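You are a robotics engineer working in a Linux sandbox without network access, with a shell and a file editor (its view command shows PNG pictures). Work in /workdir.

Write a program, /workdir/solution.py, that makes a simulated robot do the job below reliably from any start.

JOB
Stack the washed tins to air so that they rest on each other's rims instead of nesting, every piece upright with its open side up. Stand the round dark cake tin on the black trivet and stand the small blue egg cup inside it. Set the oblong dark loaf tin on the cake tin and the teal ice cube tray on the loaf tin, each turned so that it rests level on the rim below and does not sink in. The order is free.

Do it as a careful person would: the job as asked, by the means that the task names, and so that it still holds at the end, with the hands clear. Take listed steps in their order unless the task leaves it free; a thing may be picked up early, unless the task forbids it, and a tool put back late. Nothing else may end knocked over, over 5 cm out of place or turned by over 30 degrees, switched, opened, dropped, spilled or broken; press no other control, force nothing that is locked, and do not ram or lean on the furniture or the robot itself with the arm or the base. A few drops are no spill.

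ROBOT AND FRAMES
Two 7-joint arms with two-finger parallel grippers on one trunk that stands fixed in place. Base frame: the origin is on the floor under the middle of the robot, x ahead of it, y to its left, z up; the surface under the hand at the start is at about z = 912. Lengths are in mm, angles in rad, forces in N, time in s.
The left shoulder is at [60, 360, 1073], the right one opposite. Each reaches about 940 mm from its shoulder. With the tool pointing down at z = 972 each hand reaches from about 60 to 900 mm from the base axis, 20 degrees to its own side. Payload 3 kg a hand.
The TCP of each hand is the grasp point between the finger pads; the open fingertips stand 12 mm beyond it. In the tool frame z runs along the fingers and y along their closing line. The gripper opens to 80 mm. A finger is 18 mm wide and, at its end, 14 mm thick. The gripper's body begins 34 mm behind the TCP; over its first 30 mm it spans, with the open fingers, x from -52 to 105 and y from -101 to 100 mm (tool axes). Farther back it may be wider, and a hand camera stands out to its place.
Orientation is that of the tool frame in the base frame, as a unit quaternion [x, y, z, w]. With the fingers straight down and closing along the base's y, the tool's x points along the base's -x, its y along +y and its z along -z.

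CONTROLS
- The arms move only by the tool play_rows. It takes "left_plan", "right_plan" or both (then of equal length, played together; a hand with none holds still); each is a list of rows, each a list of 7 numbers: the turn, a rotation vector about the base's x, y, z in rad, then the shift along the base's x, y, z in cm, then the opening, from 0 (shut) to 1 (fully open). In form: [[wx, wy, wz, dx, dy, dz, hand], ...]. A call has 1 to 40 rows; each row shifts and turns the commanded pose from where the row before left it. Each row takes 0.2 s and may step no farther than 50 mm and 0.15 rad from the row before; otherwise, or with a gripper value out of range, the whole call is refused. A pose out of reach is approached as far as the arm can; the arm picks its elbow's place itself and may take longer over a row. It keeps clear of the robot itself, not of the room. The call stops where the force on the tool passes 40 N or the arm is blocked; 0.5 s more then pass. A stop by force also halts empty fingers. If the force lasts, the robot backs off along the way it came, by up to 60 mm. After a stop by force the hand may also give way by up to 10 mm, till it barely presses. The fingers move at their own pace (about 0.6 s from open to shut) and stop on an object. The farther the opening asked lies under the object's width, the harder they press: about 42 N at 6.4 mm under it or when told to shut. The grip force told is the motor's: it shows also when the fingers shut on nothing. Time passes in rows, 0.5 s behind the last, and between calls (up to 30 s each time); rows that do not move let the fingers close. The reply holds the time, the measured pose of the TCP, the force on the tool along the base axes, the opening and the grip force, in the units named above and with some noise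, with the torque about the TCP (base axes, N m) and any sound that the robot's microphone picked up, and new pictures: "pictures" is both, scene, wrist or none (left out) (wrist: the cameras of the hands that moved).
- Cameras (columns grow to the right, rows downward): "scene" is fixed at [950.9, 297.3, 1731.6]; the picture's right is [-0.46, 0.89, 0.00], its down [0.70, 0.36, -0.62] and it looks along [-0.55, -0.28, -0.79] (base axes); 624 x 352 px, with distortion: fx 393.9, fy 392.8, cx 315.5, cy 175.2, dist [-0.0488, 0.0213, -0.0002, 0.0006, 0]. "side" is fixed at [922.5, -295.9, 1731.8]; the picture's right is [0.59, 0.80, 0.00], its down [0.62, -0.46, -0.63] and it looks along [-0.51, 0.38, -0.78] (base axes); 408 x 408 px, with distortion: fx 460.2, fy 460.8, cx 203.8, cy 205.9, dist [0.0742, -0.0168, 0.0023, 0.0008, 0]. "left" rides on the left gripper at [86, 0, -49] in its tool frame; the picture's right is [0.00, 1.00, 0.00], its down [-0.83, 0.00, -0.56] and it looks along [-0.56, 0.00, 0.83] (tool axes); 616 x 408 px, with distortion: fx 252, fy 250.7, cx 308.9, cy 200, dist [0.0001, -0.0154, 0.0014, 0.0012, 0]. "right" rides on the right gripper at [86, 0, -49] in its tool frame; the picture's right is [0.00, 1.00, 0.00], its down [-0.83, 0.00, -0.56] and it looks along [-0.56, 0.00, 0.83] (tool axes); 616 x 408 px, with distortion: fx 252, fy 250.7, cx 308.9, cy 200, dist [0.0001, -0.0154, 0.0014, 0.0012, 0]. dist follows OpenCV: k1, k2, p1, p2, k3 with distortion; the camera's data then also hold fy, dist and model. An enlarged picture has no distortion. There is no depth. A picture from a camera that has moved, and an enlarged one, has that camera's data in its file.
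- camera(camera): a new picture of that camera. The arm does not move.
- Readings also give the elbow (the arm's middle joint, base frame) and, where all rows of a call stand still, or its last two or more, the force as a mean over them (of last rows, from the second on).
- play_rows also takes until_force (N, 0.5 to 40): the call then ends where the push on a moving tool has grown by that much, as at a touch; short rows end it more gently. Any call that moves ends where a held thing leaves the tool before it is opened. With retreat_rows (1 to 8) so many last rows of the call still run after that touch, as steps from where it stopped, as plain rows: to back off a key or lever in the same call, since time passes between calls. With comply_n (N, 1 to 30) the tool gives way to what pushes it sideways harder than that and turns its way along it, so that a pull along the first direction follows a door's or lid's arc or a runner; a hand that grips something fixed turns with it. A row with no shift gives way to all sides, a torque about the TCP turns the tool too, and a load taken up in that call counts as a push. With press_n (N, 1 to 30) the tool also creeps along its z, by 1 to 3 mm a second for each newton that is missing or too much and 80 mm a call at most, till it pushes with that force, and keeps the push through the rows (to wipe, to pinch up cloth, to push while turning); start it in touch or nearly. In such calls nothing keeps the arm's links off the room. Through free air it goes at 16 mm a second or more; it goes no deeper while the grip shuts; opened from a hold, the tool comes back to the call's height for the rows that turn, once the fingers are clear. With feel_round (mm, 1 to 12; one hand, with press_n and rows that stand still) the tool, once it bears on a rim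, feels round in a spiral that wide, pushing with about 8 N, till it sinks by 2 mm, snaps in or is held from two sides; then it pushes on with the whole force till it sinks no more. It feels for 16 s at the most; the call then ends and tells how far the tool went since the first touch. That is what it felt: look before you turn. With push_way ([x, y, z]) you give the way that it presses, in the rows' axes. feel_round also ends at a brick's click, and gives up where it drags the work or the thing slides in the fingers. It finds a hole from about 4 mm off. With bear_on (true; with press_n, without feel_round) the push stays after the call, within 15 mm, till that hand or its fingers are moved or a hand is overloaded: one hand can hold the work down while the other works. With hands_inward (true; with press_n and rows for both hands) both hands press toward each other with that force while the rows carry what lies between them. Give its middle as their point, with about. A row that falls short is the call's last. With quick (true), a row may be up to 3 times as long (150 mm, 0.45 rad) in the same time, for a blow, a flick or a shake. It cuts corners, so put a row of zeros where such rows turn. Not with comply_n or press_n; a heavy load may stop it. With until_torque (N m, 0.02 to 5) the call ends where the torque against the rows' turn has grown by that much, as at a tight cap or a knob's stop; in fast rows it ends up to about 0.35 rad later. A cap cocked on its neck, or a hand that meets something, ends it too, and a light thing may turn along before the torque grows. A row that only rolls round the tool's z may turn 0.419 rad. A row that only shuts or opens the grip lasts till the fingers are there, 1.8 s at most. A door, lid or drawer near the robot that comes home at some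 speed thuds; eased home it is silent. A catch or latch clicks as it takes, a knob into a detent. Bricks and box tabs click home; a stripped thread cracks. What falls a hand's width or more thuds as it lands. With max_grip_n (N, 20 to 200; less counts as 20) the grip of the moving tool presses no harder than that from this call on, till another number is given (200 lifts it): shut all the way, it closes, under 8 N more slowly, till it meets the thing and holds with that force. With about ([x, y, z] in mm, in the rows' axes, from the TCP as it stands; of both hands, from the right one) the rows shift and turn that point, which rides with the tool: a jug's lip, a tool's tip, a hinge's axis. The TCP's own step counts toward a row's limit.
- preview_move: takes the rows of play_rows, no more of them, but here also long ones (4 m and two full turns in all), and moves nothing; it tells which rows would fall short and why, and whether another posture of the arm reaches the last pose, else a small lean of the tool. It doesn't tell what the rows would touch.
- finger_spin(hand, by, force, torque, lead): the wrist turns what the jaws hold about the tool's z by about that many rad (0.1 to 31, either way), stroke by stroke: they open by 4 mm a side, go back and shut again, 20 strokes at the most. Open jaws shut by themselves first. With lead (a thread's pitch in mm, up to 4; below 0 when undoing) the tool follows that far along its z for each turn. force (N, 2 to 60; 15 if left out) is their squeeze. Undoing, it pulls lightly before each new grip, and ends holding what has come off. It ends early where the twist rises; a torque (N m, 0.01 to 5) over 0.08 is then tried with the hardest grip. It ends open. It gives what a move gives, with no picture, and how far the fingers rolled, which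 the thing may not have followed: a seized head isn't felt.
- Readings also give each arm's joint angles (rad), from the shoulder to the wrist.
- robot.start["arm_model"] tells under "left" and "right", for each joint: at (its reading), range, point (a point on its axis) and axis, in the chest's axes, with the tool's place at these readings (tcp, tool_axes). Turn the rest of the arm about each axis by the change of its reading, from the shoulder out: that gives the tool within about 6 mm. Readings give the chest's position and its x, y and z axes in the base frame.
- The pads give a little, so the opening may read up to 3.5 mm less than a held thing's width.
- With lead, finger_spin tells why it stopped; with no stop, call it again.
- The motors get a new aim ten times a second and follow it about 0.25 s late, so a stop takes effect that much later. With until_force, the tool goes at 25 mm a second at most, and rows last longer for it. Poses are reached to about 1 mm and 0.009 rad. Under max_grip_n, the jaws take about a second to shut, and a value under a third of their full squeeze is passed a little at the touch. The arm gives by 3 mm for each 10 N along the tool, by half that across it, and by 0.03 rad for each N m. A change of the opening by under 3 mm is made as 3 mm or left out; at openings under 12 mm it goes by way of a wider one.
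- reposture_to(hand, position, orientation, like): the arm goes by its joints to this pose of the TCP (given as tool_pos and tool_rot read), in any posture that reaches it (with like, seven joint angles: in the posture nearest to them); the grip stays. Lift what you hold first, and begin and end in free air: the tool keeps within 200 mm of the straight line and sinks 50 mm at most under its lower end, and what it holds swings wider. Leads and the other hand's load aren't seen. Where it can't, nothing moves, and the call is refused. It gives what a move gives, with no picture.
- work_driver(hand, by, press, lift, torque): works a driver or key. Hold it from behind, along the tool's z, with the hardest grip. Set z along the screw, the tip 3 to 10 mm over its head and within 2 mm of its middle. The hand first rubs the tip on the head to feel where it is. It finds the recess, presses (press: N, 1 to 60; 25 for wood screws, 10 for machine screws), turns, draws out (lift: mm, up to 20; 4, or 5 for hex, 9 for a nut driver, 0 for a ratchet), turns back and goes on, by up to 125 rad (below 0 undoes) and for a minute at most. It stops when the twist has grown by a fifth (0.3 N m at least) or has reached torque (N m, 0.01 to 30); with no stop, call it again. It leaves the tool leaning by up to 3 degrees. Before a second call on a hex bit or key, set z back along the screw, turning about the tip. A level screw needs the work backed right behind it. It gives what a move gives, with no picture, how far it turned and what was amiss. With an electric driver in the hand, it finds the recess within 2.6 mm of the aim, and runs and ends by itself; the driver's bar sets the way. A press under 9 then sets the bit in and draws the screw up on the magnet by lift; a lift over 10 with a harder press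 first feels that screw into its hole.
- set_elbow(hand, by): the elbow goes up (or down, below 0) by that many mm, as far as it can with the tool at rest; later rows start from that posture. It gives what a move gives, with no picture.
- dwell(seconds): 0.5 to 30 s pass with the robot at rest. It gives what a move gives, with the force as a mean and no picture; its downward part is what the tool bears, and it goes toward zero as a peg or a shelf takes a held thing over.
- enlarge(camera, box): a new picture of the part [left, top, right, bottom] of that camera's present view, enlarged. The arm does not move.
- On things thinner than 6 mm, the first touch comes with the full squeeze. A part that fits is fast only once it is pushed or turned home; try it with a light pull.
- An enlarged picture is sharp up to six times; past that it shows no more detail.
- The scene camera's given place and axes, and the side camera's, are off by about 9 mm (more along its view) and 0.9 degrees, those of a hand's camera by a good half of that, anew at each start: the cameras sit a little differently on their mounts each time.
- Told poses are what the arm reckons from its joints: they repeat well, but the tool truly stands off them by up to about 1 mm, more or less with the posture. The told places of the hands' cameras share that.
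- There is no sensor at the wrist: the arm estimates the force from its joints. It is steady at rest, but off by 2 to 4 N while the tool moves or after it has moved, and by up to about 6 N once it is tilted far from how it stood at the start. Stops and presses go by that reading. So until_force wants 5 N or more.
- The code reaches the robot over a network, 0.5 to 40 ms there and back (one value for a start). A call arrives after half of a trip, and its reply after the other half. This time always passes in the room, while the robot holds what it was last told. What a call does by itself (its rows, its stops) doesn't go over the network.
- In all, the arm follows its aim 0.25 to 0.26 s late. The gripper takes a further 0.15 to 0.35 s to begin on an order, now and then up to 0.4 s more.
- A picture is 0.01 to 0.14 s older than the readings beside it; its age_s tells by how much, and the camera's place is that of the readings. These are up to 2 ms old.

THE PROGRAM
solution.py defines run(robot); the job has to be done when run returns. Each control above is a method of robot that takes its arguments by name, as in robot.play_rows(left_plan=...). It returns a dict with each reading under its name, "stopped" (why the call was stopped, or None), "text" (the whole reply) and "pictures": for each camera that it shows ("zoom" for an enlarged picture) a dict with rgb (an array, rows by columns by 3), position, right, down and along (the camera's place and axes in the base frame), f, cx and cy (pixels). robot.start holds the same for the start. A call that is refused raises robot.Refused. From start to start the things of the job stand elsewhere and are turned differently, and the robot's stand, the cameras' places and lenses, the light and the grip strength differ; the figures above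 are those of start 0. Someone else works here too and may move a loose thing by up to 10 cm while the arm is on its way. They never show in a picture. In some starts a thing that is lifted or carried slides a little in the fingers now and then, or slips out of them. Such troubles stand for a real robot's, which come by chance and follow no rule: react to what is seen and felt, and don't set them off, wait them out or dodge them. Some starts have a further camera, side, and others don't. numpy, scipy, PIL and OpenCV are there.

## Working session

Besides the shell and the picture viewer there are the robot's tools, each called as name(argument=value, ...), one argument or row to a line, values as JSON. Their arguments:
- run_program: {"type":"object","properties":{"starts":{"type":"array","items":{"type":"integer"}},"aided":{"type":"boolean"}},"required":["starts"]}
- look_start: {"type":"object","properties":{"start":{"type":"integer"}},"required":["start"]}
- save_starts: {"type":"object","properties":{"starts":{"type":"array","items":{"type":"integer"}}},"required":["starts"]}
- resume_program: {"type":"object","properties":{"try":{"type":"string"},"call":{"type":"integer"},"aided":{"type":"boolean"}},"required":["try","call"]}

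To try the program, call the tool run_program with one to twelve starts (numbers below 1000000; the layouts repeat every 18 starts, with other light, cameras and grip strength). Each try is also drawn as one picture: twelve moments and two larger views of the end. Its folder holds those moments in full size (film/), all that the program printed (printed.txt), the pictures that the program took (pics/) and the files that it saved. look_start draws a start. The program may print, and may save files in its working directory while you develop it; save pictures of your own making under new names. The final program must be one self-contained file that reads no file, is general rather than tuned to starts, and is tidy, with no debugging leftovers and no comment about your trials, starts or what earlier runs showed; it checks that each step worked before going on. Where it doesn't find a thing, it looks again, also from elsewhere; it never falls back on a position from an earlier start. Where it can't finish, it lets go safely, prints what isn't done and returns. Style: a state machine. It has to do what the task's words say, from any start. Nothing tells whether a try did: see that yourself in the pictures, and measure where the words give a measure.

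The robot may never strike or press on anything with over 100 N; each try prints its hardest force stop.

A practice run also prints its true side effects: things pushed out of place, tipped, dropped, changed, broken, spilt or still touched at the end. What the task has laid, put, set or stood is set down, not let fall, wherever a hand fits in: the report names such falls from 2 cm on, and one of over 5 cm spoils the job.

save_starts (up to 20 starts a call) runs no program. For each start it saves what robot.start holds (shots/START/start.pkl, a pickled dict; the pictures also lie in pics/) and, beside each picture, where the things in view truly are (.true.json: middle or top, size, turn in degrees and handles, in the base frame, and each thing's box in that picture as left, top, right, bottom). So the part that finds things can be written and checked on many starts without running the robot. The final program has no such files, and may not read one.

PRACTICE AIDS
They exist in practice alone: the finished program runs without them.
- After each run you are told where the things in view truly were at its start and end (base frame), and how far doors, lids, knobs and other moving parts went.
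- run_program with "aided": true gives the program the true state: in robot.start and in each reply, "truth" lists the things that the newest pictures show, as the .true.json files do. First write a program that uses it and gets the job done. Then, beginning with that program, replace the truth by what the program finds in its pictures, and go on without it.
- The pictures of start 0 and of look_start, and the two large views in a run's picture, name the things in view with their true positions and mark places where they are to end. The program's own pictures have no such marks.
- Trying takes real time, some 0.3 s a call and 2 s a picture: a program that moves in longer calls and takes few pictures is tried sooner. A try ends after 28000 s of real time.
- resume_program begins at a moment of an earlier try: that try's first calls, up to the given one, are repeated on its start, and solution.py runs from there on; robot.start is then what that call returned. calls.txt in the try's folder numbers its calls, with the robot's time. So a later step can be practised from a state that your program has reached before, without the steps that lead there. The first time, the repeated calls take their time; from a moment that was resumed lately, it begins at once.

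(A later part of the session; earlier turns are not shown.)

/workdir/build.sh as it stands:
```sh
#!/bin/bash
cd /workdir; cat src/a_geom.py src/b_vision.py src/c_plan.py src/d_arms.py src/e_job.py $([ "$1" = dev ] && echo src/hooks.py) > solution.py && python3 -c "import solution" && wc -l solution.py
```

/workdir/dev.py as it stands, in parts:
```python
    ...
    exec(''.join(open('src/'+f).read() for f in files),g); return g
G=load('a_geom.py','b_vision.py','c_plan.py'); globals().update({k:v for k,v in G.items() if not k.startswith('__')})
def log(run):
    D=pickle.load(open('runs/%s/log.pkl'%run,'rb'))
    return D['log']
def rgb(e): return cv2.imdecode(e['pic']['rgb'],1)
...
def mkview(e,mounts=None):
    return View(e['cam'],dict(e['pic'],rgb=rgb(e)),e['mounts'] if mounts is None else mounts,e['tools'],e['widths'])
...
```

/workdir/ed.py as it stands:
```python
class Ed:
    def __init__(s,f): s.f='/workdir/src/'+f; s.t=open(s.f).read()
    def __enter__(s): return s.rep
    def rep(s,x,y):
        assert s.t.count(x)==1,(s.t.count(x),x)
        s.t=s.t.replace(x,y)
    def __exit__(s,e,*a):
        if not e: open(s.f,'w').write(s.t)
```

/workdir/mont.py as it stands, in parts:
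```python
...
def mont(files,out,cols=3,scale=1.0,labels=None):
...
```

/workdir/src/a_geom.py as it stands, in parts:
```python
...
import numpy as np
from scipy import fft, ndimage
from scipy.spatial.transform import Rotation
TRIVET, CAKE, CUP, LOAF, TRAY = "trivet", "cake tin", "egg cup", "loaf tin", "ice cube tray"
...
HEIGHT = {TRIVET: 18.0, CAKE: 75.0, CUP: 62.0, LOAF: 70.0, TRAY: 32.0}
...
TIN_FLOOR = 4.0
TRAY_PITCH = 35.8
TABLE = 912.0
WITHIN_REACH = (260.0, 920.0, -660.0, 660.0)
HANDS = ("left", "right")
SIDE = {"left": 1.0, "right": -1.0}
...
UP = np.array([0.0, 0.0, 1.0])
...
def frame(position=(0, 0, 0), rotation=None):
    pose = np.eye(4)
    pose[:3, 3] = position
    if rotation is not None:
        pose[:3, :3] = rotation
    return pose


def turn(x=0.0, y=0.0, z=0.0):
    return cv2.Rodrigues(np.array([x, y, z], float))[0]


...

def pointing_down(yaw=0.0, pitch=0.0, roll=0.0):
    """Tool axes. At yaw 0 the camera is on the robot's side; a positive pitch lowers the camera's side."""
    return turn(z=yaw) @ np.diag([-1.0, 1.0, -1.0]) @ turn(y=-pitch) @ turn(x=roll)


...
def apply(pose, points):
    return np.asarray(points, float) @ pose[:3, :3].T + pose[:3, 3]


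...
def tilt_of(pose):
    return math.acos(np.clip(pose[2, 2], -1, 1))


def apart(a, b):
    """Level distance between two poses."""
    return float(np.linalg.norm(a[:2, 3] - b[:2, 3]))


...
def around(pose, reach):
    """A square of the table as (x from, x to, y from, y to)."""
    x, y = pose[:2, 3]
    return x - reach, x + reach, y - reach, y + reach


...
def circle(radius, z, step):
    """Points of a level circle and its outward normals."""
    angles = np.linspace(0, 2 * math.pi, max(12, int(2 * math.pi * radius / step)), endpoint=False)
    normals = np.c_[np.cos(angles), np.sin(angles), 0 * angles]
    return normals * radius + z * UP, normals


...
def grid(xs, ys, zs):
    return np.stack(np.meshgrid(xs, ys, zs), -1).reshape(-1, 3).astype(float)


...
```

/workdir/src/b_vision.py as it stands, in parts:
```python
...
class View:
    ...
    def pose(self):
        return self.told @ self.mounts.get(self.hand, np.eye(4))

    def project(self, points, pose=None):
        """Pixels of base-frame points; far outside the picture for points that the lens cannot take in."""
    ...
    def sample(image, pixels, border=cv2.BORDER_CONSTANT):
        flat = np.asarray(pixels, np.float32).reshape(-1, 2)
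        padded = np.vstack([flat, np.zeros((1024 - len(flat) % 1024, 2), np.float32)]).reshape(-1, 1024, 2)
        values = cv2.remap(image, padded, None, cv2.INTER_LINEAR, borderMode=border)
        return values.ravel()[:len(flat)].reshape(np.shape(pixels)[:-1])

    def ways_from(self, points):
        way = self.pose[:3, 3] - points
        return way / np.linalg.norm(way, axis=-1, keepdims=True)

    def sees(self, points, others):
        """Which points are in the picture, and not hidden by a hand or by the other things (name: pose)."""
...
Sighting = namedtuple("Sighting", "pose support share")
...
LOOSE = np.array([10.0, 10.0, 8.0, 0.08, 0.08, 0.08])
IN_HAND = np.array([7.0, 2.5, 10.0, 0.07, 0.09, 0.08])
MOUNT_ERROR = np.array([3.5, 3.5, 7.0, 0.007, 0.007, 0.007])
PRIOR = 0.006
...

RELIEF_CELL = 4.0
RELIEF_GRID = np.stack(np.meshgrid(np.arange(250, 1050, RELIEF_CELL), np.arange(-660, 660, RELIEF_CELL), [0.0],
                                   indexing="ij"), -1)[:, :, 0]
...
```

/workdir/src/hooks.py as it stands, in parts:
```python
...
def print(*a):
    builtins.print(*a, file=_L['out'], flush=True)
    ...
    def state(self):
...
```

```bash
cd /workdir
python3 - <<'E'
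from ed import Ed
with Ed('a_geom.py') as rep:
    rep('''TRAY_PITCH = 35.8
''','''TRAY_PITCH = 35.8
CUP_PROFILE = ((0, 21.0), (3, 21.0), (7, 15.5), (12, 11.5), (25, 11.0), (28, 16.0), (35, 21.5), (62, 24.5))  # z, radius
CUP_LYING = 1.51  # tilt of the egg cup on its side
''')
    rep('''def pointing_down(''','''def lying(middle, heading, tilt=CUP_LYING):
    """The egg cup's pose when it has toppled toward `heading`; its -x is then up."""
    return frame(middle, turn(z=heading) @ turn(y=tilt)) @ frame(-UP * HEIGHT[CUP] / 2)


def pointing_down(''')
    rep('''def apart(a, b):''','''def toppled(pose):
    return tilt_of(pose) > 0.6


def apart(a, b):''')
with Ed('b_vision.py') as rep:
    rep('''IN_HAND = np.array([7.0, 2.5, 10.0, 0.07, 0.09, 0.08])
''','''IN_HAND = {CAKE: np.array([7.0, 1.5, 10.0, 0.07, 0.06, 0.08]), LOAF: np.array([5.0, 1.5, 10.0, 0.09, 0.06, 0.03]),
           TRAY: np.array([4.0, 1.5, 6.0, 0.02, 0.05, 0.02]), CUP: np.array([4.0, 1.5, 6.0, 0.01, 0.04, 0.01])}
''')
    rep('''RELIEF_CELL = 4.0
''','''CUP_RINGS = np.array([circle(1.0, 0, 0.3)[0] * radius + z * UP for z, radius in CUP_PROFILE])


def bluest(views, area, heights):
    """The place where the views agree best on a blue patch of the egg cup's size."""
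    places = grid(np.arange(*area[:2], 4.0), np.arange(*area[2:], 4.0), heights)
    shape = (-1, len(np.arange(*area[:2], 4.0)), len(heights))
    blue, shown = (sum(view.sample(image(view), view.project(places)) for view in views).reshape(shape)
                   for image in (lambda view: view.blue * view.free, lambda view: view.free))
    agreed = (blue / (shown + 0.3)) ** 2
    score = ndimage.gaussian_filter(agreed, (3, 3, 0)) - 1.5 * ndimage.gaussian_filter(agreed, (10, 10, 0))
    return places[score.argmax()]


def locate_fallen_cup(views, others, area):
    """Fits the egg cup's silhouette, at any tilt, to the blue in the pictures. Support is their overlap."""
    middle = bluest(views, area, TABLE + np.arange(23.0, 70, 11))
    offsets = np.arange(-72, 72.1, 1.5)
    plane = middle + grid(offsets, offsets, 0.0)
    layers = []
    for view in views:
        seen = np.float32(view.sees(plane, others) & (view.ways_from(plane)[:, 2] > 0.35)).reshape(len(offsets), -1)
        if seen.any():
            layers.append((view.pose[:3, 3], view.sample(view.blue, view.project(plane)).reshape(seen.shape), seen))

    def compare(pose):
        rings, both, either, share = apply(pose, CUP_RINGS), 0.0, 1.0, 0.0
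        for eye, blue, seen in layers:
            cast = eye + (rings - eye) * (middle[2] - eye[2]) / (rings[..., 2:] - eye[2])
            corners = np.int32((cast - plane[0])[..., :2] / 1.5 * 16)
            shape = np.zeros_like(seen)
            for pair in zip(corners, corners[1:]):
                cv2.fillConvexPoly(shape, cv2.convexHull(np.vstack(pair)), 1.0, shift=4)
            if (eye - rings[-1, 0]) @ pose[:3, 2] > 0:
                cv2.fillConvexPoly(shape, corners[-1], 0.0, shift=4)
            both += (np.minimum(shape, blue) * seen).sum()
            either += (np.maximum(shape, blue) * seen).sum()
            share += (shape * seen).sum() / (shape.sum() + 1)
        return Sighting(pose, float(both / either), float(share))

    def placed(state):
        return lying(middle + state[:3], *state[3:])

    guesses = [np.array([0, 0, 0, heading, tilt]) for heading in np.arange(0, 6.2, 0.39) for tilt in (CUP_LYING, 0.8)]
    guesses.sort(key=lambda state: -compare(placed(state)).support)
    steps = np.vstack([np.zeros(5), np.diag([6, 6, 6, 0.25, 0.2])])
    fits = [optimize.minimize(lambda state: -compare(placed(state)).support, guess, method="Nelder-Mead",
                              options={"initial_simplex": guess + steps, "maxfev": 220}) for guess in guesses[:4]]
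    return compare(placed(min(fits, key=lambda fit: fit.fun).x))


RELIEF_CELL = 4.0
''')
with Ed('a_geom.py') as rep:
    rep('from scipy import fft, ndimage','from scipy import fft, ndimage, optimize')
E
cat > tc.py <<'E'
from dev import *
L=log('006_start16')
def show(V,oth,area,t,lab):
    t0=time.time(); s=locate_fallen_cup(V,oth,area); p=s.pose
    print(lab,'sup %.2f share %.2f'%(s.support,s.share),np.round(apply(p,UP*31)-t['centre'],1),'head %.0f tilt %.0f'%(math.degrees(math.atan2(p[1,2],p[0,2])),math.degrees(tilt_of(p))),'%.1fs'%(time.time()-t0)); return s
E=[e for e in L if e['step']==16]; V=[mkview(e) for e in E]; oth={a:b for a,b in E[0]['poses'].items() if a!=CUP}; t=E[-1]['truth'][CUP]; print(t)
for k in (2,3,4): s=show(V[:k],oth,around(E[0]['poses'][CUP],200),t,k)
for k in (1,2,3): show(V[k:k+1],oth,around(E[0]['poses'][CUP],200),t,'only')
ims=[]
for e,v in zip(E,V):
    c=apply(s.pose,UP*31); u=v.project(c[None])[0]; r=v.focal[0]*55/np.linalg.norm(v.pose[:3,3]-c); k=200/r
    M=np.array([[k,0,200-k*u[0]],[0,k,200-k*u[1]]]); im=cv2.warpAffine(((rgb(e)[...,::-1]/255.)**0.7*255).astype(np.uint8),M,(400,400),flags=cv2.INTER_CUBIC)
    b=cv2.cvtColor(np.uint8(cv2.warpAffine(v.blue,M,(400,400))*200),cv2.COLOR_GRAY2BGR)
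    for q in v.project(apply(s.pose,CUP_RINGS.reshape(-1,3))):
        for i in (im,b): cv2.circle(i,tuple(np.int32(np.rint(M@np.r_[q,1]))),1,(0,255,255),-1)
    ims+= [im,b]
mont.mont(ims,'v/m.png',4,1,['']*8)
for st in (17,18):
    E=[e for e in L if e['step']==st]; show([mkview(e) for e in E],oth,WITHIN_REACH,t,'survey')
E
python3 tc.py
```

```text
{'name': 'egg cup', 'centre': [558.0, -255.0, 935.0], 'size': [50.0, 50.0, 62.0], 'yaw': 149.0, 'tilt': 86, 'foot_top_z': [908.0, 962.0]}
2 sup 0.70 share 2.00 [-0.3  7.1 28.4] head 46 tilt 41 0.5s
3 sup 0.87 share 3.00 [-0.4  2.3 -0.2] head 61 tilt 92 0.8s
4 sup 0.88 share 4.00 [-0.6  1.5  0.2] head 60 tilt 92 1.1s
only sup 0.93 share 1.00 [-4.  -0.5 10.1] head 60 tilt 85 0.3s
only sup 0.89 share 1.00 [-6.9 -7.5 37.7] head 60 tilt 63 0.3s
only sup 0.93 share 1.00 [-3.6  1.6 10.9] head 61 tilt 82 0.3s
survey sup 0.88 share 4.25 [-0.8  0.8  0.8] head 58 tilt 89 1.8s
survey sup 0.86 share 5.00 [-0.6  1.1  0.7] head 58 tilt 88 1.8s
```

View /workdir/v/m.png

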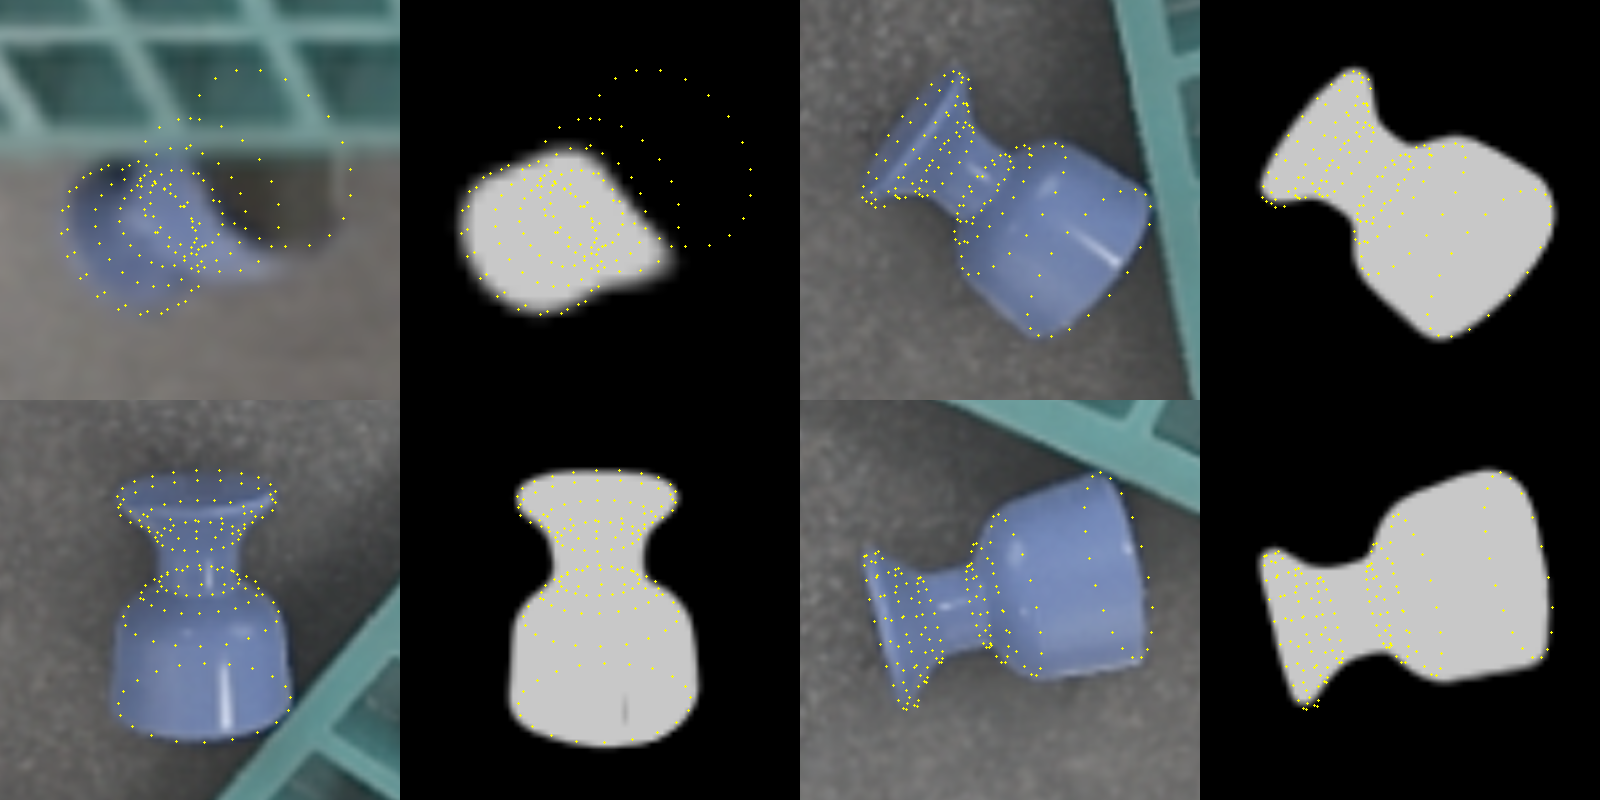

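```bash
cd /workdir && python3 - <<'E'
import re
t=open('src/b_vision.py').read()
a=t.index('CUP_RINGS = np.array('); b=t.index('RELIEF_CELL = 4.0')
t=t[:a]+'''CUP_RINGS = np.array([circle(1.0, 0, 0.3)[0] * radius + z * UP for z, radius in CUP_PROFILE])


def bluest(views, area, height):
    """The place at this height where the views agree best on a blue patch of the egg cup's size."""
    xs, ys = np.arange(*area[:2], 4.0), np.arange(*area[2:], 4.0)
    places = grid(xs, ys, height).reshape(len(ys), len(xs), 3)
    blue = sum(view.sample(view.blue * view.free, view.project(places)) for view in views)
    shown = sum(view.sample(view.free, view.project(places)) for view in views)
    agreed = (blue / (shown + 0.3)) ** 2
    score = ndimage.gaussian_filter(agreed, 3) - 1.5 * ndimage.gaussian_filter(agreed, 10)
    return places.reshape(-1, 3)[score.argmax()]


def locate_fallen_cup(views, others, height, area):
    """Fits the egg cup's silhouette to the blue in the pictures: lying flat with its middle at this height,
    unless another attitude fits plainly better. The support is their overlap."""
    middle, offsets = bluest(views, area, height), np.arange(-72, 72.1, 1.5)
    plane = middle + grid(offsets, offsets, 0.0)
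    layers = []
    for view in views:
        seen = np.float32(view.sees(plane, others) & (view.ways_from(plane)[:, 2] > 0.35)).reshape(len(offsets), -1)
        if seen.any():
            layers.append((view.pose[:3, 3], view.sample(view.blue, view.project(plane)).reshape(seen.shape), seen))

    def compare(state):
        x, y, heading, z, tilt = (*state, 0.0, CUP_LYING)[:5]
        pose = lying(middle + (x, y, z), heading, tilt)
        rings, both, either, share = apply(pose, CUP_RINGS), 0.0, 1.0, 0.0
        for eye, blue, seen in layers:
            cast = eye + (rings - eye) * (height - eye[2]) / (rings[..., 2:] - eye[2])
            corners = np.int32((cast - plane[0])[..., :2] / 1.5 * 16)
            shape = np.zeros_like(seen)
            for pair in zip(corners, corners[1:]):
                cv2.fillConvexPoly(shape, cv2.convexHull(np.vstack(pair)), 1.0, shift=4)
            if (eye - rings[-1, 0]) @ pose[:3, 2] > 0:
                cv2.fillConvexPoly(shape, corners[-1], 0.0, shift=4)
            both += (np.minimum(shape, blue) * seen).sum()
            either += (np.maximum(shape, blue) * seen).sum()
            share += (shape * seen).sum() / (shape.sum() + 1)
        return Sighting(pose, float(both / either), float(share))

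    def loss(state):
        return -compare(state).support

    def fit(guesses):
        size = len(guesses[0])
        steps = np.vstack([np.zeros(size), np.diag([7, 7, 0.25, 6, 0.2][:size])])
        fits = [optimize.minimize(loss, guess, method="Nelder-Mead",
                                  options={"initial_simplex": guess + steps, "maxfev": 40 * size})
                for guess in sorted(guesses, key=loss)[:4]]
        return compare(min(fits, key=lambda result: result.fun).x)

    headings = np.arange(0, 6.2, 0.39)
    flat = fit([(0, 0, heading) for heading in headings])
    free = fit([(0, 0, heading, 8, tilt) for heading in headings for tilt in (0.1, 1.0, 1.9)])
    return free if free.support > flat.support + 0.07 else flat


'''+t[b:]
open('src/b_vision.py','w').write(t)
E
cat > tc.py <<'E'
from dev import *
import multiprocessing as mp
cv2.setNumThreads(1)
def show(V,oth,area,t,lab):
    t0=time.time(); s=locate_fallen_cup(V,oth,935,area); p=s.pose
    print(lab,'sup %.2f share %.2f'%(s.support,s.share),np.round(apply(p,UP*31)-t['centre'],1),'head %.0f tilt %.0f/%d'%(math.degrees(math.atan2(p[1,2],p[0,2])),math.degrees(tilt_of(p)),t['tilt']),'%.1fs'%(time.time()-t0),flush=True); return s
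def one(run):
    L=log(run)
    for st in sorted({e['step'] for e in L if e['name']==CUP and e['tag'] in('search','approach','grasp')}):
        E=[e for e in L if e['step']==st]; V=[mkview(e) for e in E]; oth={a:b for a,b in E[0]['poses'].items() if a!=CUP}; t=E[-1]['truth'][CUP]
        if E[0]['tag']!='search' and t['tilt']<30: continue
        for k in range(2,len(V)+1): show(V[:k],oth,around(E[0]['poses'][CUP],200),t,'%s %d %s %d'%(run,st,E[0]['tag'],k))
if __name__=='__main__':
    with mp.Pool(2) as p: p.map(one,[f[5:-8] for a in sys.argv[1:] for f in sorted(glob.glob('runs/%s*/log.pkl'%a))])
E
python3 tc.py 005 006
```

```text
006_start1 13 search 2 sup 0.49 share 2.00 [-8.1 15.6 -8. ] head -75 tilt 87/0 0.7s
005_start5 13 search 2 sup 0.82 share 2.00 [-1.3  0.4 -0.7] head 17 tilt 3/0 0.6s
005_start5 16 search 2 sup 0.82 share 2.00 [-0.9  0.4 -1. ] head -19 tilt 3/0 0.6s
006_start15 13 search 2 sup 0.85 share 1.99 [-0.2 -1.7 -0.9] head -35 tilt 1/0 0.5s
006_start16 16 search 2 sup 0.85 share 1.91 [0.2 1.  0. ] head 58 tilt 87/86 1.0s
006_start5 13 search 2 sup 0.83 share 2.00 [-1.9  0.6  0.2] head 13 tilt 3/0 0.7s
006_start16 16 search 3 sup 0.87 share 2.90 [-0.1  1.3  0. ] head 58 tilt 87/86 1.1s
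006_start16 16 search 4 sup 0.88 share 3.90 [-0.2  1.2  0. ] head 58 tilt 87/86 1.4s
```

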